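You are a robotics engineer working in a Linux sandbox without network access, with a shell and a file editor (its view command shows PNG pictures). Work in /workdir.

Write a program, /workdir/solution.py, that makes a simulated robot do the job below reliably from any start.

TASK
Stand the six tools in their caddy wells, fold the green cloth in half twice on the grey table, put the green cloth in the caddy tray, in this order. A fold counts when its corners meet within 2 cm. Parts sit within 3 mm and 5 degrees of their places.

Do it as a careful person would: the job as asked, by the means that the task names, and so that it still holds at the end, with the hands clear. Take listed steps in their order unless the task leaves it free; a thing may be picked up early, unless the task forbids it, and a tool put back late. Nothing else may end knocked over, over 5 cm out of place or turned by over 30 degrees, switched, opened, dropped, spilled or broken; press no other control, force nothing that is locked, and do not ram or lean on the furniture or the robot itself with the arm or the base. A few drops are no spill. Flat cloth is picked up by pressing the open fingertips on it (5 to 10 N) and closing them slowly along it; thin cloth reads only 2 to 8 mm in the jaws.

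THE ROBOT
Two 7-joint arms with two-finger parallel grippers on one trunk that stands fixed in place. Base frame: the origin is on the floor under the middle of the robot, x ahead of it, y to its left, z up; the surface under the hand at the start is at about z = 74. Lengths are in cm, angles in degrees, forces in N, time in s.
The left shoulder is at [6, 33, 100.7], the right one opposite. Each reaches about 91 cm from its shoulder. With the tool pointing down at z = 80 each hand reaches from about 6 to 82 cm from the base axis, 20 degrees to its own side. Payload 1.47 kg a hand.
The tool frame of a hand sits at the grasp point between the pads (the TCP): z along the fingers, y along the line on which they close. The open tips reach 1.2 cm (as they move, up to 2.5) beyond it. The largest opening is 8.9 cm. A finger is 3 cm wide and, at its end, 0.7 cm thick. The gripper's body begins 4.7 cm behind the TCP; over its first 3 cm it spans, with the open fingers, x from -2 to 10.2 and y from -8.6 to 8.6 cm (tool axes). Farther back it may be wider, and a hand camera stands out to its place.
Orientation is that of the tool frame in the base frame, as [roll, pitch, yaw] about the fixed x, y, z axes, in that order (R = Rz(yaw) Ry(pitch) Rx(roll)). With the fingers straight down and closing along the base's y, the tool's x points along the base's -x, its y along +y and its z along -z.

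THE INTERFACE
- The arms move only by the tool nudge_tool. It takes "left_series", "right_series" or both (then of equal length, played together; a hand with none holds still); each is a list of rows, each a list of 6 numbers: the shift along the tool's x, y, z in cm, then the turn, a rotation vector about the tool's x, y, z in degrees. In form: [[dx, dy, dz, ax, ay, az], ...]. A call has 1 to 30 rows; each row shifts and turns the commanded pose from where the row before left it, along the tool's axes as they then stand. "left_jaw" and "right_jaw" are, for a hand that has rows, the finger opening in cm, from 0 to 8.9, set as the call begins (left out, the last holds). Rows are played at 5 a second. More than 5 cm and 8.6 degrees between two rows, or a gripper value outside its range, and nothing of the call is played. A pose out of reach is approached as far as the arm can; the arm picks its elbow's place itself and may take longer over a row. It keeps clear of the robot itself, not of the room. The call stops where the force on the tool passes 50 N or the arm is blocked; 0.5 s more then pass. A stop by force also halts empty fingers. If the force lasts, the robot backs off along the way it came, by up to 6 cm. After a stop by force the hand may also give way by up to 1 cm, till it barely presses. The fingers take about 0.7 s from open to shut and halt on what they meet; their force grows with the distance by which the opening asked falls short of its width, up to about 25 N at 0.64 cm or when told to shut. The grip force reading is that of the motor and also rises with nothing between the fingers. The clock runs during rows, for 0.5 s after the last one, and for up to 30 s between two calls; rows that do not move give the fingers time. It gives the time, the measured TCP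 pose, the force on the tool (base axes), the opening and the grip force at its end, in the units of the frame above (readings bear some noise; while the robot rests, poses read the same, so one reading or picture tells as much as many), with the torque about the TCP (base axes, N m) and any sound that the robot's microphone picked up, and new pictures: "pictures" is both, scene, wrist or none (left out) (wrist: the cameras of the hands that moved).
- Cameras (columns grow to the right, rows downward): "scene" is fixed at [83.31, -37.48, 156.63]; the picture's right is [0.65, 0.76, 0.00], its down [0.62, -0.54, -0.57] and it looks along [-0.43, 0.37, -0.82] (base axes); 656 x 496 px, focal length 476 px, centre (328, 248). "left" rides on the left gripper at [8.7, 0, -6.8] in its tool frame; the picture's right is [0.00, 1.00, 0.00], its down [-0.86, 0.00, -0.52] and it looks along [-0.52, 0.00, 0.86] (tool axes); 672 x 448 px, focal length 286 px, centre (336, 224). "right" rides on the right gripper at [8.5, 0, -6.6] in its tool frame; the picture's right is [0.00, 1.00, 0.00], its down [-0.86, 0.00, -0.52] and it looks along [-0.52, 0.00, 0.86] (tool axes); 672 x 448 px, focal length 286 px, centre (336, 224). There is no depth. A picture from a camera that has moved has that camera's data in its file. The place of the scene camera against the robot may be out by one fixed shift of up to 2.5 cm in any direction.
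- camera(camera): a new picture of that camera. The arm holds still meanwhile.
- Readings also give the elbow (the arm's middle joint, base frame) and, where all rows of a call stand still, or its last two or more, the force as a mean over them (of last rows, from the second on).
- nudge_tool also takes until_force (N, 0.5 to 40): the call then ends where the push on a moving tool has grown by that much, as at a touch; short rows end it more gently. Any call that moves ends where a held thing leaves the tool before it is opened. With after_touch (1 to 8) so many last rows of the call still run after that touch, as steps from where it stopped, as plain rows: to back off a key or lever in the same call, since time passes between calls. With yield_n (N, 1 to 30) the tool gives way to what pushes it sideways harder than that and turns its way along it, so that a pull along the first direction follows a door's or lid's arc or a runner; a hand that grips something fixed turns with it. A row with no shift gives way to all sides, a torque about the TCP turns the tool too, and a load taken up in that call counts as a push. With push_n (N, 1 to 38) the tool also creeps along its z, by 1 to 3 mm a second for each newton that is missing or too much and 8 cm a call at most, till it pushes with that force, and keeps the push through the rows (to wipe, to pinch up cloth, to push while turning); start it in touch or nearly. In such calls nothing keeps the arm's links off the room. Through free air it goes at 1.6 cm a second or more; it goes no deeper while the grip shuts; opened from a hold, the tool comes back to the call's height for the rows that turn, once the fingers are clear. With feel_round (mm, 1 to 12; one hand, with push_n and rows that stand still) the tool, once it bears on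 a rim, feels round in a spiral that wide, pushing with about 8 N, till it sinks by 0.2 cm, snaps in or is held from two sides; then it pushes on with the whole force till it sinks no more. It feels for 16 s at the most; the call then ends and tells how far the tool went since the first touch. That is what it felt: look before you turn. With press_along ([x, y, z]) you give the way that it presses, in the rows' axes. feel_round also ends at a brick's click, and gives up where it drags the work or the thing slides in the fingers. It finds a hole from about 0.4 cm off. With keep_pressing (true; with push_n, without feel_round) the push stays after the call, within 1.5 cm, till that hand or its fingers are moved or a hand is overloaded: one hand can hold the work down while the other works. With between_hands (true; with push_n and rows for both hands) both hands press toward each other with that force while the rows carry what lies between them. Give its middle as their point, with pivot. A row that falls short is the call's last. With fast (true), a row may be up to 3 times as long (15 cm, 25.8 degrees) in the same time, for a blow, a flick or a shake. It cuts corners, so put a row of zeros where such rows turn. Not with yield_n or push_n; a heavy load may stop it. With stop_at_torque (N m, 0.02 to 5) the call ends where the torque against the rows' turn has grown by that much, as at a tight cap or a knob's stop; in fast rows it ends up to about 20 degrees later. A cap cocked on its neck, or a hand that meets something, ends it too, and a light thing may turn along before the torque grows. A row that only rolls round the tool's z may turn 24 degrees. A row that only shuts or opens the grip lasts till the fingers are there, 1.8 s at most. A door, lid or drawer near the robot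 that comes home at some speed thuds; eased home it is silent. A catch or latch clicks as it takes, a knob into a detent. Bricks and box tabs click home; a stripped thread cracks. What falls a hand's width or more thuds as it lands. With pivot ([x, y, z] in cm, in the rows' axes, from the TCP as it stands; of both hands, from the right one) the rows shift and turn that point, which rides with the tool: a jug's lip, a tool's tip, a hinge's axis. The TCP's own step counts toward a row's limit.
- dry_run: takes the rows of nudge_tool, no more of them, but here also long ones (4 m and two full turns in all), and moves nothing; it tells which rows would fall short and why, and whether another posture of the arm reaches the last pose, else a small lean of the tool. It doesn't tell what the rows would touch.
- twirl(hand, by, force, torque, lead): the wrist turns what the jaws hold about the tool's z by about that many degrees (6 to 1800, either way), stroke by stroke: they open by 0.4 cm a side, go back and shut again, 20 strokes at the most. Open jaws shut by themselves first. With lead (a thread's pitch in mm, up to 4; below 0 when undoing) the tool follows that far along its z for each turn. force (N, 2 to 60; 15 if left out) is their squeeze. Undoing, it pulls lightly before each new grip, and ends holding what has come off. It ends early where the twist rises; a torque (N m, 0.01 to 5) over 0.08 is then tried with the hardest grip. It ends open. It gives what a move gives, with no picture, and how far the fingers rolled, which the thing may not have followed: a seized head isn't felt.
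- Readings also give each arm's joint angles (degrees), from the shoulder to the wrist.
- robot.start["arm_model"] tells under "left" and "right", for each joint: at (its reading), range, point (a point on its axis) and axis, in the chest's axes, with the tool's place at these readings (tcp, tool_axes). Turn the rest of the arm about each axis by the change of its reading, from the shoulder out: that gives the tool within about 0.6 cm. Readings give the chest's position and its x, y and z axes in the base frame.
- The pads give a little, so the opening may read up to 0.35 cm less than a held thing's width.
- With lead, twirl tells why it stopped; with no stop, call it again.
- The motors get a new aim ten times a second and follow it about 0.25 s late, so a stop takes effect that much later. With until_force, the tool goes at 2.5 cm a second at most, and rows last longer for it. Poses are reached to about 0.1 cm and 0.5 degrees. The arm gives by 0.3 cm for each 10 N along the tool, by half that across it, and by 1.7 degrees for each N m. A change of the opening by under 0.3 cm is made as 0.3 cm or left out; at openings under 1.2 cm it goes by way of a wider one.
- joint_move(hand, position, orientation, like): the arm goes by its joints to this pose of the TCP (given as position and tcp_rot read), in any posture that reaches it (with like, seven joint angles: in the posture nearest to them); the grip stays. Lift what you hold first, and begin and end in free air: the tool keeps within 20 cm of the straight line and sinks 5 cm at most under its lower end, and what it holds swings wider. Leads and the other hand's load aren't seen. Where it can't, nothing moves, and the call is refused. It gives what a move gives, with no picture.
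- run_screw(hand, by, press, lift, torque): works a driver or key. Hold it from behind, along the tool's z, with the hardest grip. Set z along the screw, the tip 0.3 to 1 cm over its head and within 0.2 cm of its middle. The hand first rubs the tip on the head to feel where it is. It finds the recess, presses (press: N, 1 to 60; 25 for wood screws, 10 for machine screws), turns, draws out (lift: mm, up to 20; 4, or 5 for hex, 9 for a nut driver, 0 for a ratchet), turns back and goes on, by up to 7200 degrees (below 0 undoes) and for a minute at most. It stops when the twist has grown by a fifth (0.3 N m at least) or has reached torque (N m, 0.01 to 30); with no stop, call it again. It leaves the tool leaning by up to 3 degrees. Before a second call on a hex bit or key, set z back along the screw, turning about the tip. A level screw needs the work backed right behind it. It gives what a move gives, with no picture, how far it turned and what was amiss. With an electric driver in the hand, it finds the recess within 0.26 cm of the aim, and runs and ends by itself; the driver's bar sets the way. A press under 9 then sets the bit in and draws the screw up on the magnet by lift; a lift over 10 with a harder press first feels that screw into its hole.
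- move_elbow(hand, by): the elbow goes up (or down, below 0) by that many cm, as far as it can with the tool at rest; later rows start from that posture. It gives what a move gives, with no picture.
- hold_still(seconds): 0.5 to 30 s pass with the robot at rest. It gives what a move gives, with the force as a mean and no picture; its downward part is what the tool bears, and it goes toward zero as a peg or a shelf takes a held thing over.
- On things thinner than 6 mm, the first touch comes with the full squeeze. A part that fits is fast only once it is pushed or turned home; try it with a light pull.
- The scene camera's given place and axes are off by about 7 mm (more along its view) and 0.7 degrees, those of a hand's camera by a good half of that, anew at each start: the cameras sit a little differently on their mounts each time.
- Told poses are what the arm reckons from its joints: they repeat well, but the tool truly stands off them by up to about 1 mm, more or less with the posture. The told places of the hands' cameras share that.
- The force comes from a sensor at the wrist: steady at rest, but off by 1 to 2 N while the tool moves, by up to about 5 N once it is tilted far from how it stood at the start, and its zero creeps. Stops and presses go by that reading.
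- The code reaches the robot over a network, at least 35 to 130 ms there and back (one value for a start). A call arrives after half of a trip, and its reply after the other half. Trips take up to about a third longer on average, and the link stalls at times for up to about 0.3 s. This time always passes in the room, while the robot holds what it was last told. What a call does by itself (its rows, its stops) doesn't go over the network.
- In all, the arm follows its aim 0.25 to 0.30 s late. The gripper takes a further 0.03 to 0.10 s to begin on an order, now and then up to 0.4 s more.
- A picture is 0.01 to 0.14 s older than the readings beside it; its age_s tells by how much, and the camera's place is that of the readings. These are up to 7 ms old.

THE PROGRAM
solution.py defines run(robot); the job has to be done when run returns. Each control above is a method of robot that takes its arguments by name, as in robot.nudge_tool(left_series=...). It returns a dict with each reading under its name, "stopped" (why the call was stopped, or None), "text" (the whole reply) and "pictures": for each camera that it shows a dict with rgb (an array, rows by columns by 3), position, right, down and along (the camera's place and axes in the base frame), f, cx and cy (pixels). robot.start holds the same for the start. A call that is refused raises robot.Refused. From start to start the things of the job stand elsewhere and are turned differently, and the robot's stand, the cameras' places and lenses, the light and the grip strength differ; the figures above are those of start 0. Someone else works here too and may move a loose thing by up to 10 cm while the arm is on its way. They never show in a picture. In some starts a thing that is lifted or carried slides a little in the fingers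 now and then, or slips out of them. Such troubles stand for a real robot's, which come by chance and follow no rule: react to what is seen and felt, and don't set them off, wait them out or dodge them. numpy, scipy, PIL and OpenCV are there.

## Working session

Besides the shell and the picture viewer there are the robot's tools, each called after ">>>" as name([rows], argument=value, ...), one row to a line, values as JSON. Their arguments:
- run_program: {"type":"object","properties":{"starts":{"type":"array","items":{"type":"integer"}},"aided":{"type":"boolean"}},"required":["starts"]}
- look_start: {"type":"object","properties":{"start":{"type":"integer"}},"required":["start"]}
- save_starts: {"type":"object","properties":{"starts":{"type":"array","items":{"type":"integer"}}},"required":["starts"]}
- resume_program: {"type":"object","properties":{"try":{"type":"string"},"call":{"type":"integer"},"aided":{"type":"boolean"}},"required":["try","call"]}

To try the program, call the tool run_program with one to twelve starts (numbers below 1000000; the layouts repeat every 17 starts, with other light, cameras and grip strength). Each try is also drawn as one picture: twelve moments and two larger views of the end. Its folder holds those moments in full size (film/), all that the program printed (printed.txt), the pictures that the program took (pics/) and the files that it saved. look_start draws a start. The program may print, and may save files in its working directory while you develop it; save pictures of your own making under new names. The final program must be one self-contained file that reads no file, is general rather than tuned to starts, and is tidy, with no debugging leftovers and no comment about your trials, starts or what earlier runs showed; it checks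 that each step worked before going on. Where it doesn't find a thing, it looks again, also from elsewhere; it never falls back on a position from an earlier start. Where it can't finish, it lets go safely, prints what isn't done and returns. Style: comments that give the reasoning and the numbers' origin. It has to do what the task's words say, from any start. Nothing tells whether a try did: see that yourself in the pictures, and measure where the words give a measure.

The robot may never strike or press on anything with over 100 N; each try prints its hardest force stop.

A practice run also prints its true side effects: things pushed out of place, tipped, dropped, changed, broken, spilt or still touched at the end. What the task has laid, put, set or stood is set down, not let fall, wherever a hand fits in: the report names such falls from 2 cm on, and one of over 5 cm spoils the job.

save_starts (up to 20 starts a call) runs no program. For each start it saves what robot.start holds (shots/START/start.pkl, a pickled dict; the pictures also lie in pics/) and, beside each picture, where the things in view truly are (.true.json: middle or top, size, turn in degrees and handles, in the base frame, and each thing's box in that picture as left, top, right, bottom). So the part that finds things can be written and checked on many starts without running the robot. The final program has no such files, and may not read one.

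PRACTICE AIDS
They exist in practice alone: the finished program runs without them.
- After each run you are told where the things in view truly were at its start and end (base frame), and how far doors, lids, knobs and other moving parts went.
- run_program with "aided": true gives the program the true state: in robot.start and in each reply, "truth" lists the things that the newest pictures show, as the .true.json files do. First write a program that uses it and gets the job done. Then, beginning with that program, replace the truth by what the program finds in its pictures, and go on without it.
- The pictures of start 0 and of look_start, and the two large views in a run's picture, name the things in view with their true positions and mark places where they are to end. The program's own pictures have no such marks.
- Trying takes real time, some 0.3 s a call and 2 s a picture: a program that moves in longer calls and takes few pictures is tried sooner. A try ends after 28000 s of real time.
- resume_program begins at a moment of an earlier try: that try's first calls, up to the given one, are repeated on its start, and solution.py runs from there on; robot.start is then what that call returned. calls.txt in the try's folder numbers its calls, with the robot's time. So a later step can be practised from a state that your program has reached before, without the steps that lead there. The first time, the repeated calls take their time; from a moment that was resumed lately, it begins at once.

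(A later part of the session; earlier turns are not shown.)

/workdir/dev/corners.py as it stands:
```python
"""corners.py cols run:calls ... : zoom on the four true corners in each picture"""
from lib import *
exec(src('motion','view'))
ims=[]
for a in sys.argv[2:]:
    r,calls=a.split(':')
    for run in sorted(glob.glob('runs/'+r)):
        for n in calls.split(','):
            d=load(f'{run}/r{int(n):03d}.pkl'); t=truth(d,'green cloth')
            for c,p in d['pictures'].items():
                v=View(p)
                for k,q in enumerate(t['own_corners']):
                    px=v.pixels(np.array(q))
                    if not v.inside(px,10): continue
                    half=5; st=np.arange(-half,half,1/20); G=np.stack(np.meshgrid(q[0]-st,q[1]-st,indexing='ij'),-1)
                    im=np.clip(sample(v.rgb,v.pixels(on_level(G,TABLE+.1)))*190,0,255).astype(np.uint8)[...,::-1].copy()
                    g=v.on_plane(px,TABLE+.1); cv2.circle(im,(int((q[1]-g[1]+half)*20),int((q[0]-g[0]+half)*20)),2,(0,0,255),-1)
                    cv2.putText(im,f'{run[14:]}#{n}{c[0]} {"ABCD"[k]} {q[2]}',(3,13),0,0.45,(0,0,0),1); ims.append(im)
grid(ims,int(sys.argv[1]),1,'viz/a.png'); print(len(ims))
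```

View /workdir/viz/a.png

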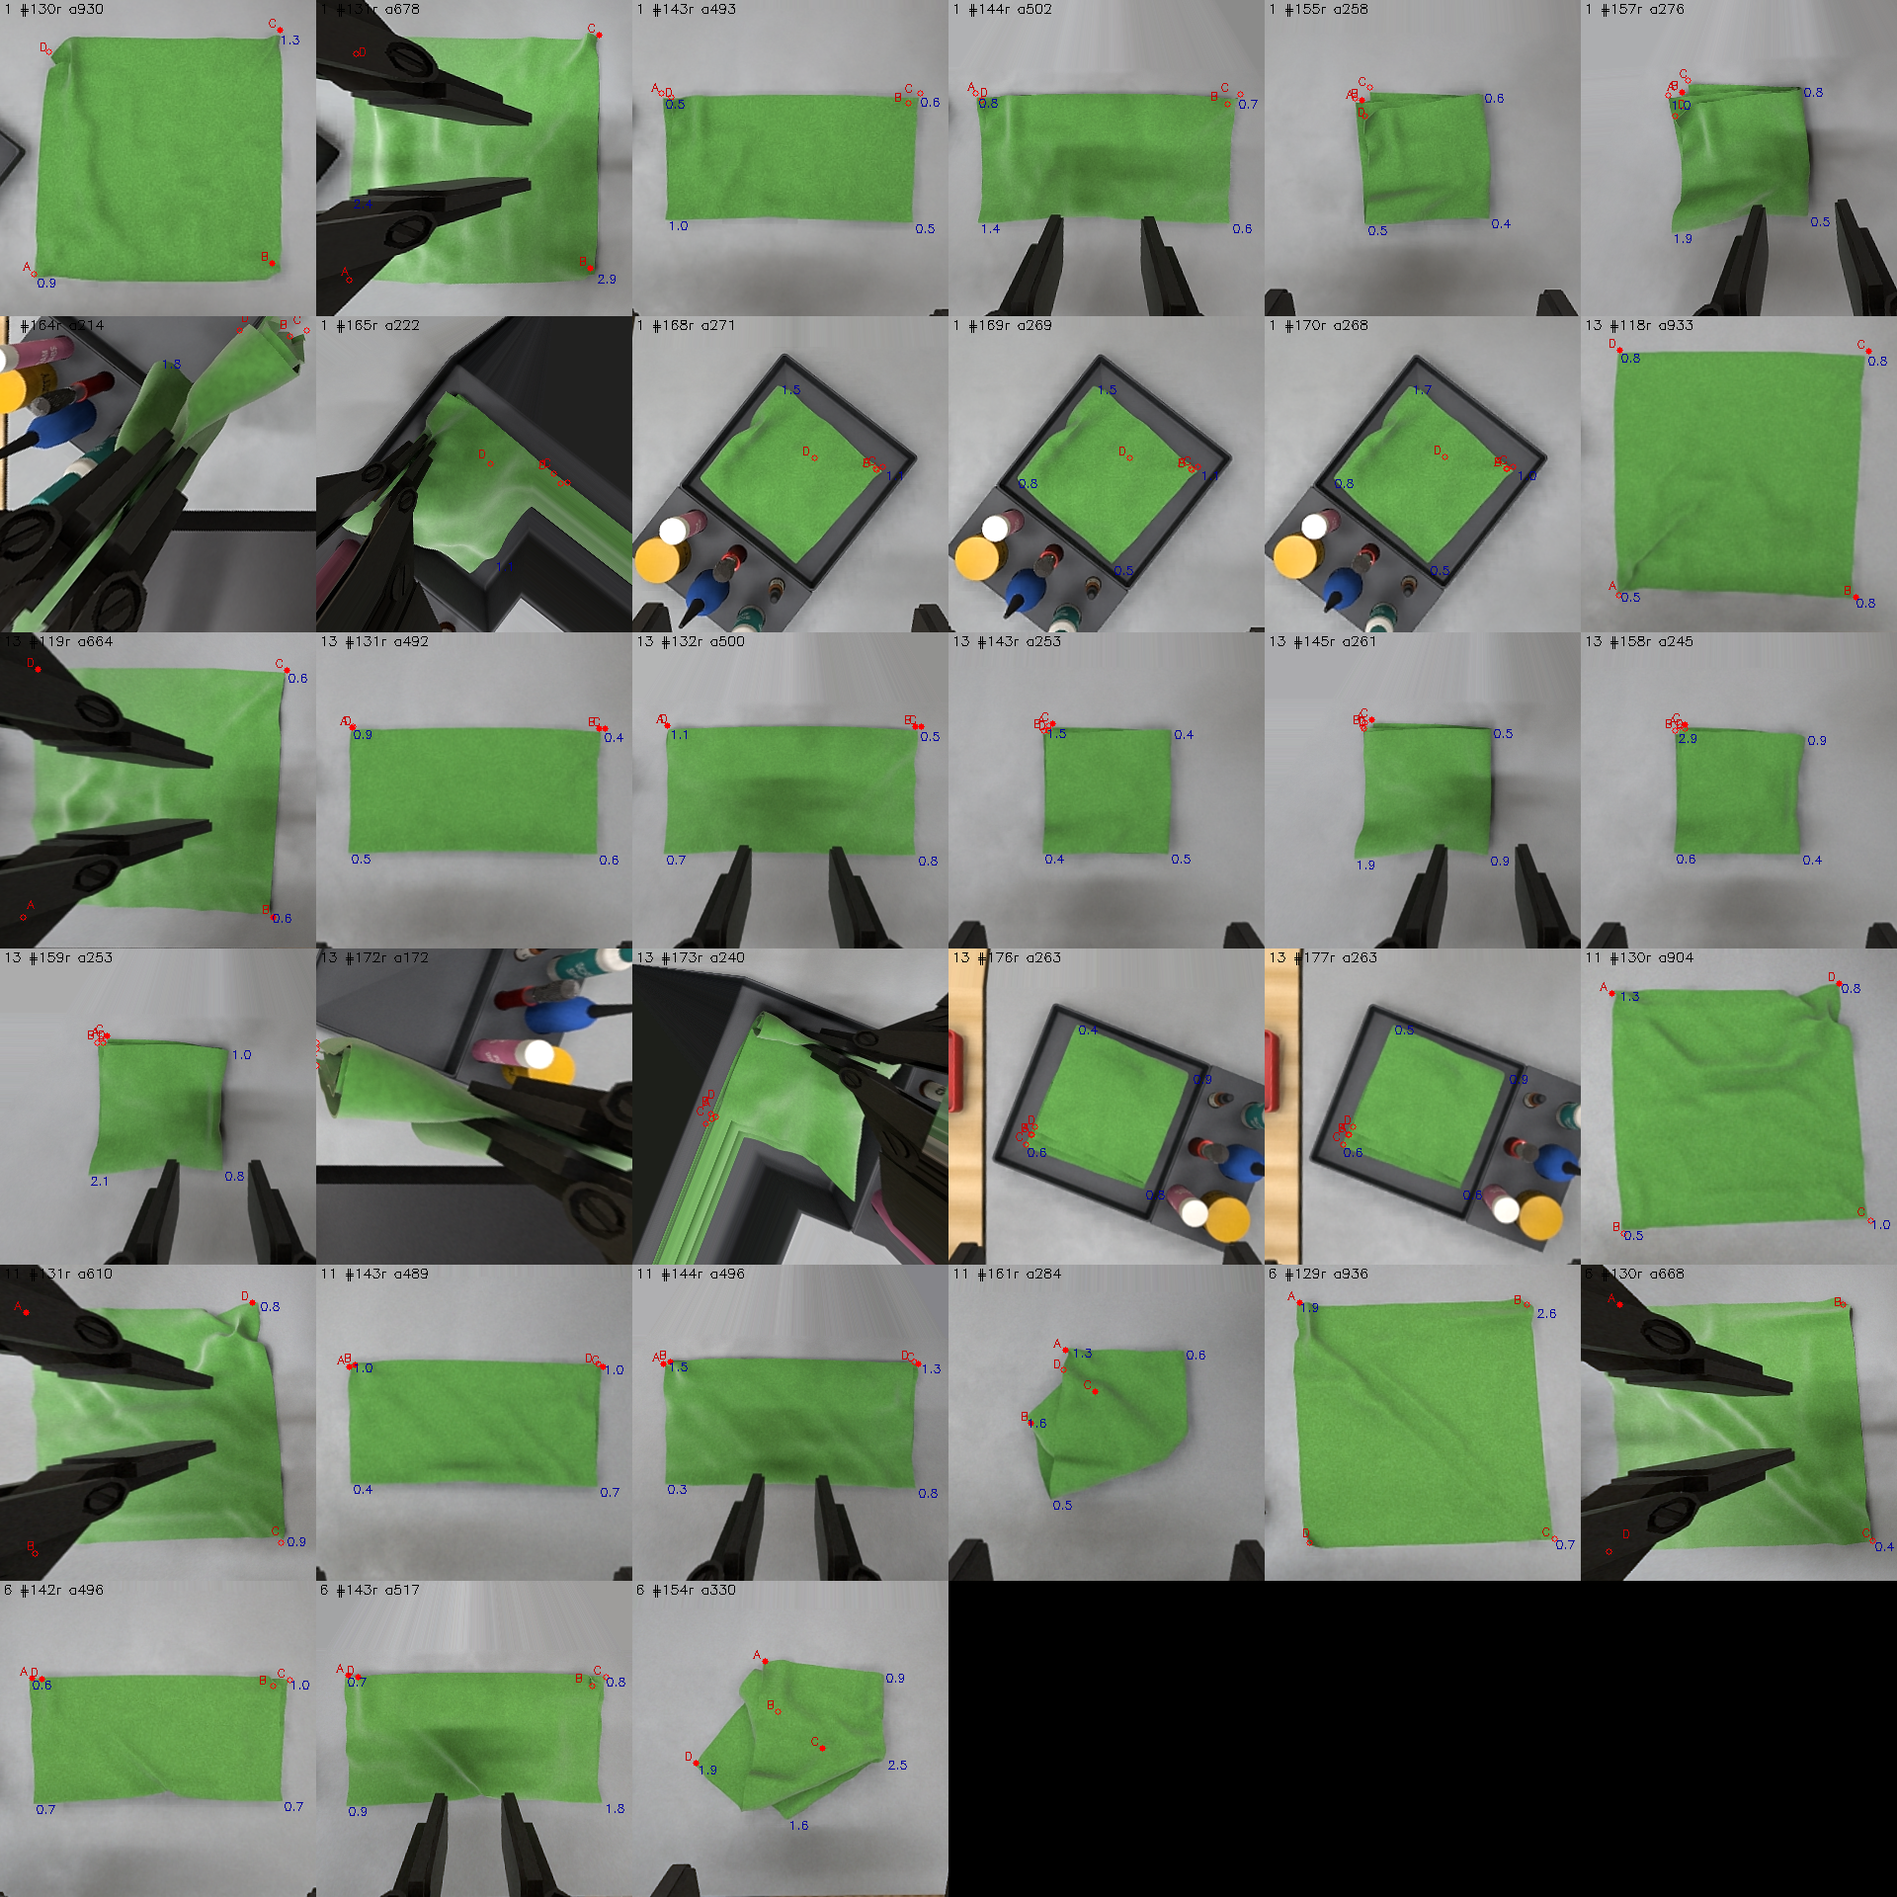

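```bash
cd /workdir && python3 dev/corners.py 8 014_start1:102,116,130,143,144 014_start6:129,142,143 014_start13:118,131,132 014_start2:174,202,236,250; cat dev/lib.py src/cloth_see.py
```

```text
60
import sys, glob, json, pickle, time
sys.path.insert(0,'dev')
from show import load, grid
def src(*names): return ''.join(open(f'/workdir/src/{n}.py').read() for n in names)
def truth(d,name):
    for t in d.get('truth') or []:
        if t['name']==name: return t
import re, numpy as np
def mount_of(run,hand='right'):
    m=np.zeros(6)
    for l in open(run+'/log.txt'):
        if l.startswith('calibrated '+hand): m=np.array(re.findall(r'\[([^\]]*)\]',l)[1].split(),float)
    return m
def pose_at(run,n,h):
    for l in open(run+'/log.txt'):
        if l.startswith('  #%d '%n): return np.array(eval(re.search(r'\| %s (\[[^\]]*\])'%h,l).group(1)))


# ---------------------------------------------------------------------------
# Seeing the cloth
# ---------------------------------------------------------------------------

CLOTH = 31.2   # the side of the square cloth, measured lying flat
SPACING = 0.1  # cm between the points of an outline


def greenness(view):
    """About 0.33 on the cloth, 0.17 where it shines, and near 0 on grey and on teal."""
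    r, g, b = cv2.split(cv2.GaussianBlur(view.rgb, (0, 0), 0.8))
    return (g - np.maximum(r, b)) / (g + 0.12)


def fit_line(points):
    middle = points.mean(axis=0)
    direction = np.linalg.svd(points - middle, full_matrices=False)[2][0]
    return middle, direction * np.sign(direction @ (points[-1] - points[0]))


def crossing(a, u, b, v):
    return a + u * ((b - a) @ across(v)) / (u @ across(v))


class Corner:
    """A jutting point of the cloth's outline, with the two edges that run from it."""

    def __init__(self, outline, index):
        steps = np.arange(int(36 / SPACING))
        count = len(outline.points)
        lines, self.lengths, wobble = [], [], 0.0
        for way in (1, -1):
            arm = outline.points[(index + way * steps) % count]
            seen = outline.seen[(index + way * steps) % count]
            middle, direction = fit_line(arm[4:26])
            wobble = max(wobble, np.std((arm[4:26] - middle) @ across(direction)))
            lines.append((middle, direction))
            self.lengths.append(self._straight_length(arm, seen))
        self.edges = [direction for _, direction in lines]
        self.angle = np.degrees(np.arccos(np.clip(self.edges[0] @ self.edges[1], -1, 1)))
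        self.inward = unit(self.edges[0] + self.edges[1])
        self.index, self.point = index, outline.points[index]
        meeting = crossing(*lines[0], *lines[1]) if 25 < self.angle < 150 else self.point
        blunt = dist(meeting, self.point)
        if blunt < 0.5:
            self.point = meeting
        # A corner of the cloth itself that lies flat is square, sharp and straight-edged;
        # what a fold makes of the outline seldom is all three. Under 1 is a sure one.
        self.doubt = np.linalg.norm([(self.angle - 90) / 9, blunt / 0.55, wobble / 0.06])

    @staticmethod
    def _straight_length(arm, seen):
        """How far the outline runs on without a bend."""
        end = 10
        while end + 5 < len(arm) and seen[end:end + 5].all():
            chord = arm[end + 5] - arm[3]
            if np.abs((arm[3:end + 5] - arm[3]) @ across(unit(chord))).max() > 0.12 + 0.028 * np.linalg.norm(chord):
                break
            end += 5
        return dist(arm[end], arm[0])


class Box:
    """A rectangle round an outline's points, leaving out the few that jut most. Its length lies along `way`."""

    def __init__(self, points, way):
        self.way, self.axes = way, np.array([way, across(way)])
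        low, high = np.percentile(points @ self.axes.T, (7, 93), axis=0)
        self.middle, self.size = (low + high) / 2 @ self.axes, high - low
        self.length, self.width = self.size
        self.points = (points - self.middle) @ self.axes.T
        self.off = np.abs((np.abs(self.points) - self.size / 2).max(axis=1))
        self.misfit = self.off.max()

    def to_base(self, local):
        return self.middle + np.asarray(local, float) @ self.axes

    def edge(self, axis, end, round_about, within, at=None):
        """Where the outline truly crosses that axis at one end (1 or -1), by a line through a stretch of it."""
        out, along = self.points[:, axis], self.points[:, 1 - axis]
        stretch = (end * out > 0) & (np.abs(along - round_about) < within)
        return np.polyval(np.polyfit(along[stretch], out[stretch], 1), round_about if at is None else at)


class Outline:
    """The edge of the largest green patch in a view, as it lies on the level z."""

    def __init__(self, view, z):
        self.view, self.z = view, z
        self.green = greenness(view)
        fine = cv2.resize(self.green, None, fx=3, fy=3, interpolation=cv2.INTER_LINEAR) > 0.14
        contours = cv2.findContours(fine.astype(np.uint8), cv2.RETR_EXTERNAL, cv2.CHAIN_APPROX_NONE)[0]
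        self.area, self.corners, self.whole = 0.0, [], False
        if not contours or max(map(cv2.contourArea, contours)) < 9 * 300:
            return
        points = view.on_plane((max(contours, key=cv2.contourArea)[:, 0] - 1) / 3, z)
        points = ndimage.gaussian_filter1d(points, 2.0, axis=0, mode="wrap")
        run = np.r_[0, np.cumsum(np.linalg.norm(np.diff(points, axis=0), axis=1))]
        self.points = np.column_stack([np.interp(np.arange(0, run[-1], SPACING), run, c) for c in points.T])
        x, y = self.points.T
        self.area = (x @ np.roll(y, -1) - y @ np.roll(x, -1)) / 2
        if self.area < 0:
            self.points, self.area = self.points[::-1], -self.area
        self.middle = (self.points.min(axis=0) + self.points.max(axis=0)) / 2

        # The edge isn't the cloth's own at the picture's border or beside the black fingers.
        pixels = view.pixels(on_level(self.points, z))
        black = (cv2.blur(view.rgb.max(axis=2), (3, 3)) < 0.3) & (self.green < 0.1)
        black = cv2.morphologyEx(black.astype(np.uint8), cv2.MORPH_OPEN, np.ones((5, 5)))
        self.seen = view.inside(pixels) & (sample(cv2.dilate(black, np.ones((9, 9))), pixels) == 0)
        self.whole = self.seen.mean() > 0.99

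        ahead = np.roll(self.points, -12, axis=0) - self.points
        behind = self.points - np.roll(self.points, 12, axis=0)
        bend = wrap(heading(ahead.T) - heading(behind.T))
        clear = ndimage.minimum_filter1d(self.seen, 31, mode="wrap")
        peaks = (bend == ndimage.maximum_filter1d(bend, 21, mode="wrap")) & (bend > 35) & clear
        self.corners = [Corner(self, i) for i in np.flatnonzero(peaks)]

    def covers(self, points):
        """For each point on the table, whether the cloth lies there."""
        return sample(self.green, self.view.pixels(on_level(points, self.z))) > 0.14

    def agreement(self, other, point):
        """The share of the spots round the point, as far as the other outline's view shows them, on which both agree."""
        spots = point + np.array(list(itertools.product(np.arange(-4, 4.1, 0.5), repeat=2)))
        pixels = other.view.pixels(on_level(spots, self.z))
        spots = spots[other.view.inside(pixels) & (sample(other.view.clear, pixels) > 0.5)]
        return np.mean(self.covers(spots) == other.covers(spots))

    def bulge(self, a, b):
        """How far the edge between two corners strays from the straight line, the shorter way round."""
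        steps = np.arange(len(self.points))
        first, last = sorted((a.index, b.index))
        between = (steps >= first) & (steps <= last)
        points = self.points[between if between.mean() < 0.5 else ~between]
        return np.abs((points - a.point) @ across(unit(b.point - a.point))).max(initial=0.0)

    def box(self, way):
        """The rectangle that fits the edge best, with its first axis about along `way`."""
        boxes = [Box(self.points, towards(heading(way) + turn)) for turn in np.arange(-44, 45, 4)]
        rough = min(boxes, key=lambda box: box.off.mean()).way
        boxes = [Box(self.points, towards(heading(rough) + turn)) for turn in np.arange(-3, 3.1, 0.5)]
        return min(boxes, key=lambda box: box.off.mean())
```

View /workdir/viz/a.png

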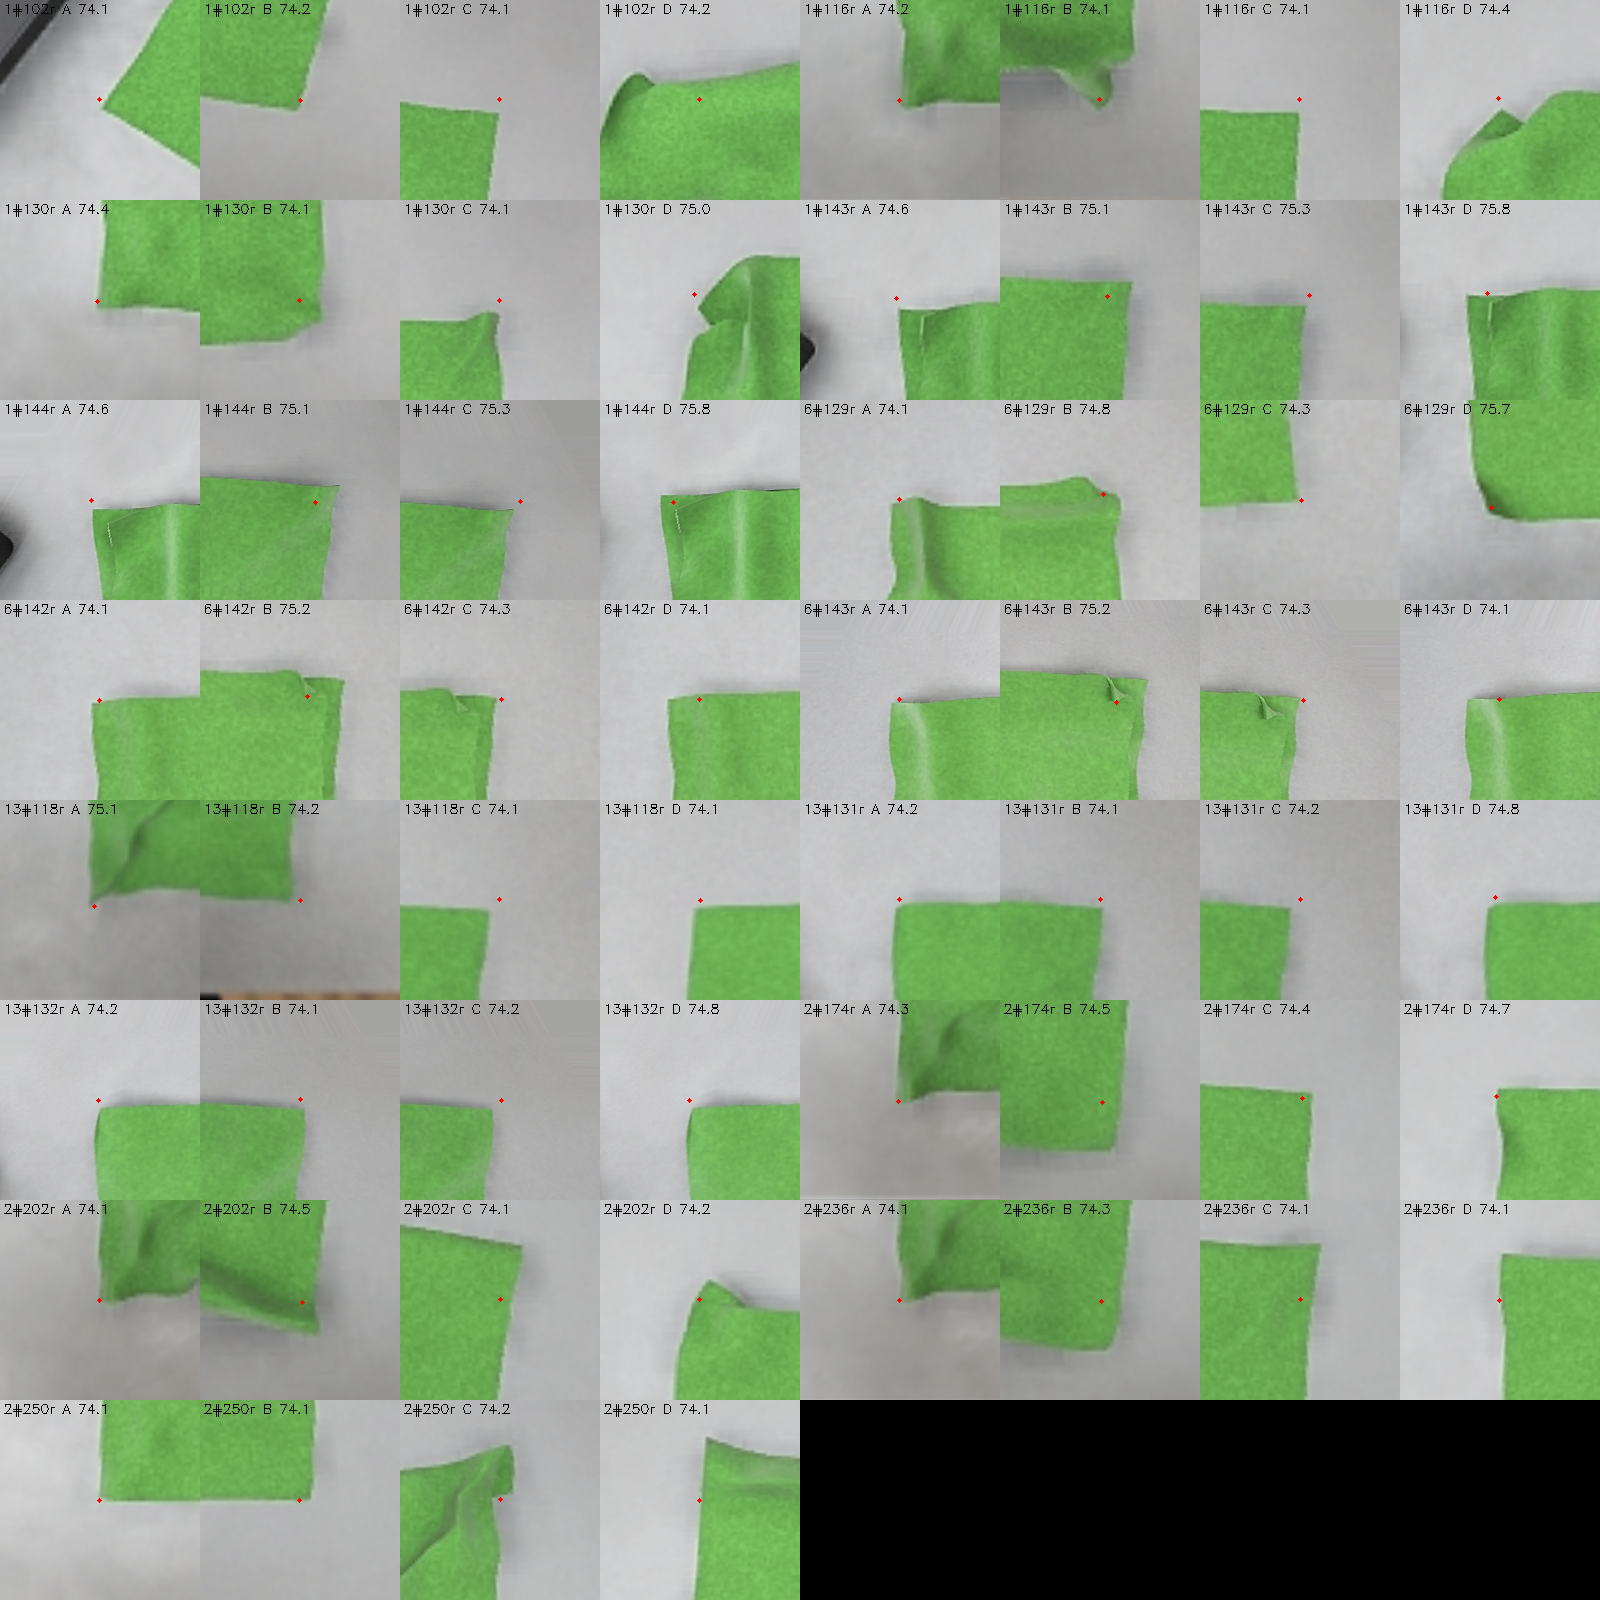

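```bash
cd /workdir && cat src/motion.py && sed -n 1,60p src/caddy.py && cat dev/m_cloth.py && sed -n 125,135p runs/014_start13/calls.txt | cut -c1-200; grep -n "calibrated" runs/014_start13/log.txt
```

```text
import itertools

import cv2
import numpy as np
from scipy import ndimage
from scipy.optimize import least_squares, minimize
from scipy.spatial.transform import Rotation

# ---------------------------------------------------------------------------
# Moving the hands
#
# A pose is [x, y, z, yaw, lean_x, lean_y]: the place of the shut fingertips,
# the hand's turn about the vertical (0: camera toward the robot, fingers
# closing along y) and the degrees by which the fingers point toward +x and +y.
# ---------------------------------------------------------------------------

HANDS = ("left", "right")
SHOULDER = {"left": np.array([6.0, 33.0, 100.7]), "right": np.array([6.0, -33.0, 100.7])}
SIDE = {"left": 1, "right": -1}
OTHER = {"left": "right", "right": "left"}
TIP = 2.5    # the shut fingertips lie this far beyond the TCP
OPEN = 8.9   # the largest opening


class Setback(Exception):
    """An attempt failed; it's worth a new look and another one."""


class GiveUp(Exception):
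    """A step can't be finished; the text says why."""


def unit(v):
    v = np.asarray(v, float)
    return v / (np.linalg.norm(v) + 1e-12)


def heading(v):
    return np.degrees(np.arctan2(v[1], v[0]))


def towards(degrees):
    return np.array([np.cos(np.radians(degrees)), np.sin(np.radians(degrees))])


def across(v):
    """v turned a quarter to the left."""
    return np.array([-v[1], v[0]])


def wrap(degrees, period=360.0):
    return (degrees + period / 2) % period - period / 2


def dist(a, b):
    return float(np.linalg.norm(np.asarray(a) - np.asarray(b)))


def pose(xy, z, yaw, lean=(0.0, 0.0)):
    return np.array([xy[0], xy[1], z, yaw, lean[0], lean[1]], float)


def at_height(p, z):
    return pose(p, z, p[3], p[4:])


def axes(p):
    """The tool's axes (columns) at a pose."""
    lean = Rotation.from_rotvec([p[5], -p[4], 0.0], degrees=True)
    return (lean * Rotation.from_euler("z", p[3], degrees=True)).as_matrix() @ np.diag([-1.0, 1.0, -1.0])


def reach_left_over(hand, p):
    """How much farther (cm) the arm could stretch at this pose.

    From the arm model: the wrist joint lies 24.7 cm behind the TCP and 7.6 cm
    off the tool's axis, and comes at most 64.9 cm from the shoulder.
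    """
    z = axes(p)[:, 2]
    to_shoulder = SHOULDER[hand] - (p[:3] - (TIP + 24.7) * z)
    along = to_shoulder @ z
    return 64.9 - np.hypot(along, np.linalg.norm(to_shoulder - along * z) - 7.6)


def free_yaw(hand, xy, yaw):
    """The yaw, give or take full turns, as the last joint can do it, and its room (degrees).

    That joint is at its stop where the camera points back along the arm.
    """
    arm = heading(np.asarray(xy[:2]) - SHOULDER[hand][:2])
    turn = (SIDE[hand] * (yaw - arm)) % 360
    return arm + SIDE[hand] * turn, 180 - abs(turn - 180)


def in_reach(hand, p, spare=2.5):
    """The pose, leant away from the shoulder no more than the arm needs to get there."""
    outward = unit(p[:2] - SHOULDER[hand][:2])
    for lean in range(0, 42, 2):
        q = pose(p, p[2], p[3], p[4:] + lean * outward)
        if reach_left_over(hand, q) >= spare:
            break
    return q


def finger_tips(opening):
    """How far the fingertips lie beyond the TCP: the fingers swing back as they open."""
    return np.interp(opening, (2, 4, 6, OPEN), (TIP, 2.4, 2.1, 1.2))


def hand_boxes(opening):
    """Boxes round one half of the hand, in tool axes from the shut fingertips: (least, most).

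    Finger, its root, its knuckle, the body with the camera, and the wrist.
    """
    half, tip = opening / 2, finger_tips(opening) - TIP
    return np.array([[(-1.5, half, -7), (1.5, half + 1.3, tip)],
                     [(-1.7, half, -7), (1.7, half + 2.5, tip - 3.6)],
                     [(-2.0, half, -7), (2.0, half + 4.1, tip - 5.2)],
                     [(-2.0, 0, -30), (10.2, 5.0, -7)],
                     [(-5.0, 0, -30), (5.0, 5.0, -10)]])


def hand_clearance(p, opening, balls):
    """The least distance from the hand to the balls (x, y, z, radius)."""
    local = (balls[:, :3] - p[:3]) @ axes(p)
    local[:, 1] = np.abs(local[:, 1])
    boxes = hand_boxes(opening)[:, :, None]
    outside = np.maximum(np.maximum(boxes[:, 0] - local, local - boxes[:, 1]), 0)
    return np.min(np.linalg.norm(outside, axis=2) - balls[:, 3], initial=9.0)


def aimed(target, z, yaw, tilt=0.0, off=14.0):
    """The pose, with the fingertips at z, whose camera sees the target `off` degrees from the tool's axis."""
    p = pose((0, 0), z, yaw, -tilt * towards(yaw))
    camera = axes(p) @ (8.6, 0, -6.7 - TIP)
    ray = axes(p) @ (-np.sin(np.radians(off)), 0, np.cos(np.radians(off)))
    p[:2] = np.asarray(target[:2]) - camera[:2] - ray[:2] * (target[2] - z - camera[2]) / ray[2]
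    return p


class Arms:
    """Both arms, moved by poses in the base frame."""

    def __init__(self, robot):
        self.robot = robot
        self.reading = robot.start

    def call(self, control, **arguments):
        self.reading = getattr(self.robot, control)(**arguments)
        return self.reading

    def tool_axes(self, hand):
        return Rotation.from_euler("xyz", self.reading[hand + "_tcp_rot"], degrees=True).as_matrix()

    def tcp(self, hand):
        return np.array(self.reading[hand + "_position"], float)

    def gap(self, hand):
        return self.reading[hand + "_finger_gap"]

    def force(self, hand):
        return np.array(self.reading[hand + "_force"], float)

    def pose(self, hand):
        R = self.tool_axes(hand)
        lean = unit(R[:2, 2]) * np.degrees(np.arccos(np.clip(-R[2, 2], -1, 1)))
        upright = Rotation.from_rotvec([-lean[1], lean[0], 0.0], degrees=True).as_matrix() @ R
        # The last joint reads 180 less than the hand's turn against the arm, which tells the full turns.
        tip = self.tcp(hand) + TIP * R[:, 2]
        arm = heading(tip[:2] - SHOULDER[hand][:2])
        rough = arm + SIDE[hand] * (self.reading[hand + "_joint angles"][6] + 180)
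        return pose(tip, tip[2], rough + wrap(heading(-upright[:2, 0]) - rough), lean)

    def move(self, step=4.0, turn=8.0, jaw=None, rest=0, look=False, **options):
        """Take the hands (left=, right=: a pose or a list of poses) along their ways together.

        A row is at most `step` cm and `turn` degrees long; `rest` rows stand
        still at the end. Returns whether the move ran to its end.
        """
        ways = {h: np.vstack([self.pose(h), options.pop(h)]) for h in HANDS if h in options}
        legs = np.max([self._leg_rows(way, step, turn) for way in ways.values()], axis=0)
        marks = np.r_[0.0, np.cumsum(np.maximum(legs, 1e-3))]
        count = int(np.ceil(marks[-1]))
        times = np.linspace(0, marks[-1], count + 1)
        if step > 1.5 and "until_force" not in options:
            # A short first and last row keep held things from swinging and the arm from lagging.
            count += 1
            times = np.r_[0.0, (np.arange(1, count) - 0.5) / (count - 1), 1.0] * marks[-1]
        rows = {}
        for hand, way in ways.items():
            poses = np.column_stack([np.interp(times, marks, column) for column in way.T])
            rows[hand] = [self._row(a, b) for a, b in zip(poses, poses[1:])] + [[0.0] * 6] * rest
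        for first in range(0, count + rest, 30):
            arguments = dict(options)
            for hand in rows:
                arguments[hand + "_series"] = rows[hand][first:first + 30]
                opening = jaw.get(hand) if isinstance(jaw, dict) else jaw
                if opening is not None and first == 0:
                    arguments[hand + "_jaw"] = float(opening)
            if look and first + 30 >= count + rest:
                arguments["pictures"] = "wrist"
            if self.call("nudge_tool", **arguments)["stopped"]:
                return False
        return True

    def stay(self, hands, rows=1, jaw=None, **options):
        """Rows that stand still: for the fingers, for pressing or for a mean of the force."""
        for hand in hands:
            options[hand + "_series"] = [[0.0] * 6] * rows
            if jaw is not None:
                options[hand + "_jaw"] = float(jaw)
        return not self.call("nudge_tool", **options)["stopped"]

    @staticmethod
    def _leg_rows(way, step, turn):
        change = np.diff(way, axis=0)
        angle = np.abs(change[:, 3]) + np.linalg.norm(change[:, 4:], axis=1)
        return np.maximum(np.linalg.norm(change[:, :3], axis=1) / step, angle / turn)

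    @staticmethod
    def _row(a, b):
        Ra, Rb = axes(a), axes(b)
        shift = Ra.T @ ((b[:3] - TIP * Rb[:, 2]) - (a[:3] - TIP * Ra[:, 2]))
        return [float(v) for v in np.r_[shift, Rotation.from_matrix(Ra.T @ Rb).as_rotvec(degrees=True)]]


# ---------------------------------------------------------------------------
# Seeing the caddy
#
# Its own frame: the origin in its middle, the first axis across it and the
# second from the tray toward the wells. Its sizes are measured in close views.
# ---------------------------------------------------------------------------

RIM = TABLE + 2.4    # the top of the tray's walls and of the block of wells
FLOOR = TABLE + 0.4  # the floor of the tray and of the wells
HALF_WIDTH, HALF_LENGTH = 10.3, 15.3
TRAY_MIDDLE, TRAY_HALF = (0.0, -5.0), 9.9
# Middle and radius of each well, from the narrowest to the widest.
WELLS = [(-6.42, 7.2, 0.91), (-0.41, 7.2, 1.11), (6.01, 7.2, 1.38),
         (-6.42, 12.2, 1.62), (-0.41, 12.2, 2.12), (6.01, 12.2, 2.52)]
WELL_POINTS = 30


def caddy_edges():
    """Points on the caddy's edges, and the way from the dark to the light side at each."""
    ring = towards(np.arange(WELL_POINTS) * 360 / WELL_POINTS).T
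    # What shows of a well is the lower edge of its chamfer, 0.2 cm down.
    points = [on_level((u, w) + radius * ring, RIM - 0.2) for u, w, radius in WELLS]
    normals = [ring] * len(WELLS)
    for normal in towards(np.arange(0, 360, 90)).T:
        out, half = (abs(v) @ (HALF_WIDTH, HALF_LENGTH) for v in (normal, across(normal)))
        along = np.arange(1.2 - half, half - 1.2, 0.5)
        points.append(on_level(out * normal + along[:, None] * across(normal), RIM))
        normals.append(np.tile(normal, (len(along), 1)))
    return np.vstack(points), np.vstack(normals)


EDGE_POINTS, EDGE_NORMALS = caddy_edges()


class Caddy:
    def __init__(self, place):
        self.place = np.array(place, float)  # x, y, yaw
        self.middle, self.yaw = self.place[:2], self.place[2]
        self.axes = np.array([towards(self.yaw), towards(self.yaw + 90)])

    def to_base(self, local):
        return self.middle + np.asarray(local, float) @ self.axes

    def to_own(self, xy):
        return (np.asarray(xy, float) - self.middle) @ self.axes.T

    def well(self, index):
        return self.to_base(WELLS[index][:2])

    def corners(self):
        return self.to_base(np.array([(1, 1), (-1, 1), (-1, -1), (1, -1)]) * (HALF_WIDTH, HALF_LENGTH))

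    def outside(self, xy):
        """How far the points lie outside the caddy (below 0: over it)."""
        over = np.abs(self.to_own(xy)) - (HALF_WIDTH, HALF_LENGTH)
        return np.linalg.norm(np.maximum(over, 0), axis=-1) + np.minimum(over.max(axis=-1), 0)

    def sunk(self, xy):

SPREADS = 6
def run(robot):
    place = Workplace(Logged(robot))
    place.find_caddy()
    for t in place.tools:
        q = place.arms.robot.truth(t.name)
        if q: t.foot = on_level(q['centre'][:2], FLOOR)
    place.calibrate("right")
    for t in place.tools:
        if t.foot is None: t.foot = on_level(place.caddy.to_base(TRAY_MIDDLE), FLOOR)
    c = ClothWork(place)
    c.put_in_tray = lambda *a: (_ for _ in ()).throw(GiveUp('folded'))
    try:
        c.run()
    except (Setback, GiveUp) as e:
        print('END', e)
125 333.0 s nudge_tool
126 334.4 s nudge_tool
127 338.3 s nudge_tool
128 339.3 s nudge_tool
129 340.8 s nudge_tool
130 344.2 s nudge_tool
131 347.9 s nudge_tool
132 350.2 s nudge_tool
133 354.2 s nudge_tool
134 356.3 s nudge_tool
135 357.3 s nudge_tool
14:calibrated right [ 41.59   4.62 158.24] [-0.05 -0.05 -0.63 -0.06  0.22  0.12] 0.8202380952380952 18.5 24.0
24:calibrated left [ 41.58   4.62 158.55] [ 0.7  -0.2   0.34 -0.16 -0.05  0.25] 0.6473165388828039 18.5 25.0
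```

```bash
cd /workdir && cat src/view.py && sed -n 60,160p src/caddy.py; sed -n '/== fold1/,$p' runs/014_start13/log.txt | grep -E "cloth|==|GRIP" | cut -c1-200
```

```text
# ---------------------------------------------------------------------------
# Pictures
# ---------------------------------------------------------------------------

TABLE = 74.0  # the level of the grey table's top


def on_level(xy, z):
    xy = np.asarray(xy, float)
    return np.concatenate([xy, np.full(xy.shape[:-1] + (1,), z)], axis=-1)


def sample(image, pixels):
    """The image's values at (column, row) places of any shape."""
    flat = np.clip(pixels.reshape(-1, 2), -2, 4000).astype(np.float32)
    padded = np.zeros((-len(flat) % 1024 + len(flat), 2), np.float32)
    padded[:len(flat)] = flat
    values = cv2.remap(image, padded.reshape(-1, 1024, 2), None, cv2.INTER_LINEAR, borderMode=cv2.BORDER_REPLICATE)
    return values.reshape(-1, *image.shape[2:])[:len(flat)].reshape(pixels.shape[:-1] + image.shape[2:])


class View:
    """One picture of a hand camera, balanced so that the grey table reads about (1, 1, 1)."""

    def __init__(self, picture, mount=np.zeros(6)):
        self.told_origin = np.array(picture["position"], float)
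        self.told_axes = np.column_stack([picture["right"], picture["down"], picture["along"]])
        self.set_mount(mount)
        self.focal = picture["f"]
        self.centre = np.array([picture["cx"], picture["cy"]]) - 0.5
        rgb = picture["rgb"].astype(np.float32)
        self.size = np.array(rgb.shape[1::-1])

        # The greys ahead of the robot's own dark base (x > 25) are the table's and the caddy's.
        some = rgb[::4, ::4]
        ahead = self.on_plane(4 * np.indices(some.shape[:2])[::-1].transpose(1, 2, 0), TABLE)[..., 0] > 25
        grey = some[ahead & (np.ptp(some, axis=2) < 0.32 * some.max(axis=2)) & (some.max(axis=2) > 45)]
        if len(grey) < 100:
            grey = np.full((1, 3), 140.0)
        self.rgb = rgb / np.float32(np.median(grey / grey[:, 1:2], axis=0) * np.percentile(grey[:, 1], 80))
        self.shade = cv2.GaussianBlur(np.log(self.rgb.mean(axis=2) + 0.08), (0, 0), 0.7)
        self.maps = {}
        self.clear = np.ones(rgb.shape[:2], np.float32)  # 0 where the hand's own fingers are

    def hide_fingers(self, tips, tool_axes, opening):
        for box, side in itertools.product(hand_boxes(opening)[:3], (1, -1)):
            corners = np.array(list(itertools.product(*box.T))) * (1, side, 1) + (0, -0.1 * side, 0.1)
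            outline = np.clip(self.pixels(tips + corners @ tool_axes.T), -3000, 3000)
            cv2.fillConvexPoly(self.clear, cv2.convexHull(outline.astype(np.int32)), 0.0)

    def set_mount(self, mount):
        """Correct the camera's told place by a shift (cm) and a turn (degrees) in its own axes."""
        self.origin = self.told_origin + self.told_axes @ mount[:3]
        self.axes = self.told_axes @ Rotation.from_rotvec(mount[3:], degrees=True).as_matrix()

    def pixels(self, points):
        local = (np.asarray(points) - self.origin) @ self.axes
        return self.centre + self.focal * local[..., :2] / np.maximum(local[..., 2:], 1e-3)

    def on_plane(self, pixels, z):
        """Where the pixels' rays meet the level z, as x, y."""
        flat = (np.asarray(pixels, float) - self.centre) / self.focal
        rays = flat @ self.axes[:, :2].T + self.axes[:, 2]
        return self.origin[:2] + rays[..., :2] * (z - self.origin[2]) / np.minimum(rays[..., 2:], -1e-3)

    def inside(self, pixels, margin=2):
        return np.all((pixels >= margin) & (pixels <= self.size - 1 - margin), axis=-1)


def strongest_step(image, pixels, normals, within):
    """Where the image rises most steeply along each normal, `within` pixels either way, and how steeply."""
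    offsets = np.arange(-within - 0.5, within + 0.75, 0.5)
    line = sample(image, pixels[:, None] + offsets[:, None] * normals[:, None])
    slope = line[:, 2:] - line[:, :-2]
    peak = np.clip(np.argmax(slope, axis=1), 1, slope.shape[1] - 2)
    before, at, after = (slope[np.arange(len(peak)), peak + k] for k in (-1, 0, 1))
    fine = np.clip((before - after) / np.minimum(2 * (before - 2 * at + after), -1e-6), -1, 1)
    found = pixels + (offsets[peak + 1] + 0.5 * fine)[:, None] * normals
    return found, np.where((at >= before) & (at >= after), at, 0.0)


class Table:
    """The grey table's near and left edges, which run along the base's axes, from all views so far."""

    def __init__(self):
        self.xs, self.ys = np.arange(10, 60, 0.5), np.arange(-50, 55, 0.5)
        self.cells = np.stack(np.meshgrid(self.xs, self.ys, indexing="ij"), axis=-1)
        self.seen, self.grey = np.zeros((2,) + self.cells.shape[:2])
        self.near = self.left = None

    def add(self, view, caddy):
        pixels = view.pixels(on_level(self.cells, TABLE))
        rgb = sample(cv2.blur(view.rgb, (3, 3)), pixels)
        bright = rgb.max(axis=2)
        # The caddy and the cloth hide the table; the floor and the bench are wood, the robot's base is dark.
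        seen = view.inside(pixels) & (sample(view.clear, pixels) > 0.5) & (caddy.outside(self.cells) > 1.5)
        seen &= rgb[..., 1] < 1.15 * rgb[..., ::2].max(axis=2)
        self.seen += seen
        self.grey += seen & (np.ptp(rgb, axis=2) < 0.17 * bright) & (bright > 0.6)
        # Each edge is where it parts the grey cells from the others best.
        surplus = np.sign(2 * self.grey - self.seen)
        self.left = self.ys[np.argmax(np.cumsum(surplus[self.xs > 28].sum(axis=0)))]
        self.near = self.xs[np.argmin(np.cumsum(surplus[:, self.ys < self.left].sum(axis=1)))] + 0.5

    def inside(self, xy):
        """How far the points lie inside these two edges."""
        xy = np.asarray(xy, float)
        return np.minimum(xy[..., 0] - self.near, self.left - xy[..., 1])
    def sunk(self, xy):
        """How deep a thing that stands at that place is in a well."""
        return RIM - FLOOR if any(dist(xy[:2], self.well(k)) < 0.5 for k in range(len(WELLS))) else 0.0

    def level(self, xy):
        """The height of what a thing stands on at that place."""
        if self.outside(xy) > 0:
            return TABLE
        return FLOOR if self.to_own(xy)[1] < TRAY_MIDDLE[1] + TRAY_HALF else RIM - self.sunk(xy)

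    def edges(self):
        return np.c_[self.to_base(EDGE_POINTS[:, :2]), EDGE_POINTS[:, 2]], EDGE_NORMALS @ self.axes


def spot_caddy(view, near=None):
    """The caddy's rough place in a view, by sliding its edges over the view as seen from above."""
    cell = 0.3
    centre, half, yaws = ((44.0, 5.0), 48, np.arange(0, 360, 3)) if near is None else (
        near.middle, 22, near.yaw + np.arange(-3, 3.1, 1.5))
    steps = np.arange(-half, half, cell)
    grid = np.stack(np.meshgrid(centre[0] + steps, centre[1] + steps, indexing="ij"), axis=-1)
    pixels = view.pixels(on_level(grid, RIM))
    slopes = np.array(np.gradient(cv2.GaussianBlur(sample(view.shade, pixels), (0, 0), 0.8)))
    slopes *= view.inside(pixels) / (np.hypot(*slopes) + 0.04)
    best, reach = (0.0, None), int(19 / cell)
    for yaw in yaws:
        points, normals = Caddy((0, 0, yaw)).edges()
        cells = tuple(np.round(points[:, :2].T / cell).astype(int) + reach)
        score = 0.0
        for slope, part in zip(slopes, normals.T):
            kernel = np.zeros((2 * reach + 1,) * 2, np.float32)
            np.add.at(kernel, cells, part / len(points))
            score = score + cv2.filter2D(slope.astype(np.float32), -1, kernel, borderType=cv2.BORDER_CONSTANT)
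        if near is not None:
            score[np.linalg.norm(grid - centre, axis=-1) > 3] = 0
        if score.max() > best[0]:
            best = score.max(), Caddy((*grid.reshape(-1, 2)[score.argmax()], yaw))
    return best


def edge_score(view, caddy):
    """The share of the caddy's edges in the view at which the picture goes from dark to light."""
    points, normals = caddy.edges()
    inner, outer = (view.pixels(points + on_level(way * normals, 0.0)) for way in (-0.25, 0.25))
    shown = view.inside(outer) & (sample(view.clear, outer) > 0.5)
    return np.sum((sample(view.shade, outer) - sample(view.shade, inner))[shown] > 0.08) / max(shown.sum(), 60)


def measure_edges(view, caddy, within):
    """The caddy's edge points that the view shows: which, where and their normals in the picture."""
    points, normals = caddy.edges()
    pixels = view.pixels(points)
    along = view.pixels(points + 0.05 * on_level(across(normals.T).T, 0.0)) - pixels
    sideways = across(along.T).T / (np.linalg.norm(along, axis=1, keepdims=True) + 1e-9)
    found, step = strongest_step(view.shade, pixels, sideways, within)
    # Seen from an edge's dark side, a well shows its wall and the outline hides its own.
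    to_camera = view.origin - points
    shown = (to_camera[:, :2] * normals).sum(axis=1) < -0.04 * to_camera[:, 2]
    good = shown & view.inside(pixels, 6) & (sample(view.clear, pixels) > 0.5) & (step > 0.05)
    return good, found[good], sideways[good]


def fit_caddy(views, edges, caddy, mount, leeway):
    """The caddy's place and the camera's mount that explain the edges best, and the share of edges that fit."""
    def misses(guess):
        points = Caddy(guess[:3]).edges()[0]
        errors = [(guess[3:] - mount) / leeway]
        for view, (which, found, sideways) in zip(views, edges):
            view.set_mount(guess[3:])
            errors.append(((view.pixels(points[which]) - found) * sideways).sum(axis=1))
        return np.concatenate(errors)

    fit = least_squares(misses, np.r_[caddy.place, mount], loss="soft_l1", f_scale=0.3, max_nfev=30)
    errors = misses(fit.x)[6:]
    return Caddy(fit.x[:3]), fit.x[3:], np.sum(np.abs(errors) < 0.6) / max(len(errors), 60)


def trace_caddy(view, caddy, mount, leeway):
    """Draw the caddy onto its edges in one view, ever more closely."""
    trial = mount
    for within in (5, 3, 2):
        view.set_mount(trial)
        edges = measure_edges(view, caddy, within)
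        caddy, trial, share = fit_caddy([view], [edges], caddy, mount, leeway)
    view.set_mount(mount)
    return caddy, edges, share


def well_middle(view, caddy, index):
    """The middle of an empty well by its own rim, which is surer there than the fit of the whole caddy."""
    which, found, sideways = measure_edges(view, caddy, 3)
    own = np.flatnonzero(which) // WELL_POINTS == index
    points = caddy.edges()[0][which][own]

    def misses(shift):
        return np.r_[((view.pixels(points + on_level(shift, 0.0)) - found[own]) * sideways[own]).sum(axis=1), shift / 0.2]

    return caddy.well(index) + least_squares(misses, np.zeros(2), loss="soft_l1", f_scale=0.3).x
== fold1 504 [16.11 31.73  0.44] MEET [0.6, 0.7, 30.9, 31.3, 31.5, 31.9] [-14.53  36.07] 131
      cloth [[49.5, -19.0, 74.2], [49.4, -50.3, 74.1], [49.4, -50.9, 74.2], [49.5, -19.4, 74.8]] 0.5 75.0
  GRIP 4.5 6 0.71
      cloth [[49.9, -33.5, 74.7], [49.4, -32.9, 74.3], [50.3, -33.9, 74.1], [49.2, -33.6, 75.1]] 0.27 76.3
== fold2 256 [16.19 16.05  0.36] MEET [0.8, 0.8, 0.9, 1.1, 1.4, 1.5] [-17.12  41.97] 143
      cloth [[49.9, -33.5, 74.7], [49.4, -32.9, 74.3], [50.3, -33.9, 74.1], [49.2, -33.6, 75.1]] 0.27 76.3
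  GRIP 4 6 0.31
  GRIP 5 10 0.31
SETBACK the fingers missed the cloth
      cloth [[50.0, -32.6, 74.6], [49.6, -31.9, 74.3], [50.4, -33.0, 74.1], [49.6, -33.3, 75.1]] 0.25 76.3
== fold2 248 [15.89 16.    0.58] MEET [0.8, 0.9, 0.9, 1.3, 1.4, 1.6] [-16.84  40.91] 158
      cloth [[50.0, -32.6, 74.6], [49.6, -31.9, 74.3], [50.4, -33.0, 74.1], [49.6, -33.3, 75.1]] 0.25 76.3
  GRIP 4 6 0.31
  GRIP 5 10 0.41
      cloth [[32.9, 20.3, 80.4], [33.6, 20.0, 80.0], [34.1, 19.8, 78.6], [32.1, 20.1, 81.6]] 0.07 95.8
      cloth [[40.4, 18.0, 75.1], [40.5, 18.2, 74.7], [39.3, 18.8, 74.7], [41.4, 17.4, 75.7]] 0.24 77.9
      cloth [[40.4, 18.0, 75.1], [40.4, 18.2, 74.7], [39.2, 18.8, 74.6], [41.4, 17.4, 75.7]] 0.26 76.7
      cloth [[40.4, 18.0, 75.1], [40.4, 18.2, 74.7], [39.2, 18.8, 74.6], [41.4, 17.4, 75.7]] 0.26 76.7
== fold2 261 [16.63 16.09  0.61] MEET [0.4, 1.3, 1.3, 1.5, 1.6, 2.8] [-0.55 -4.63] 177
```

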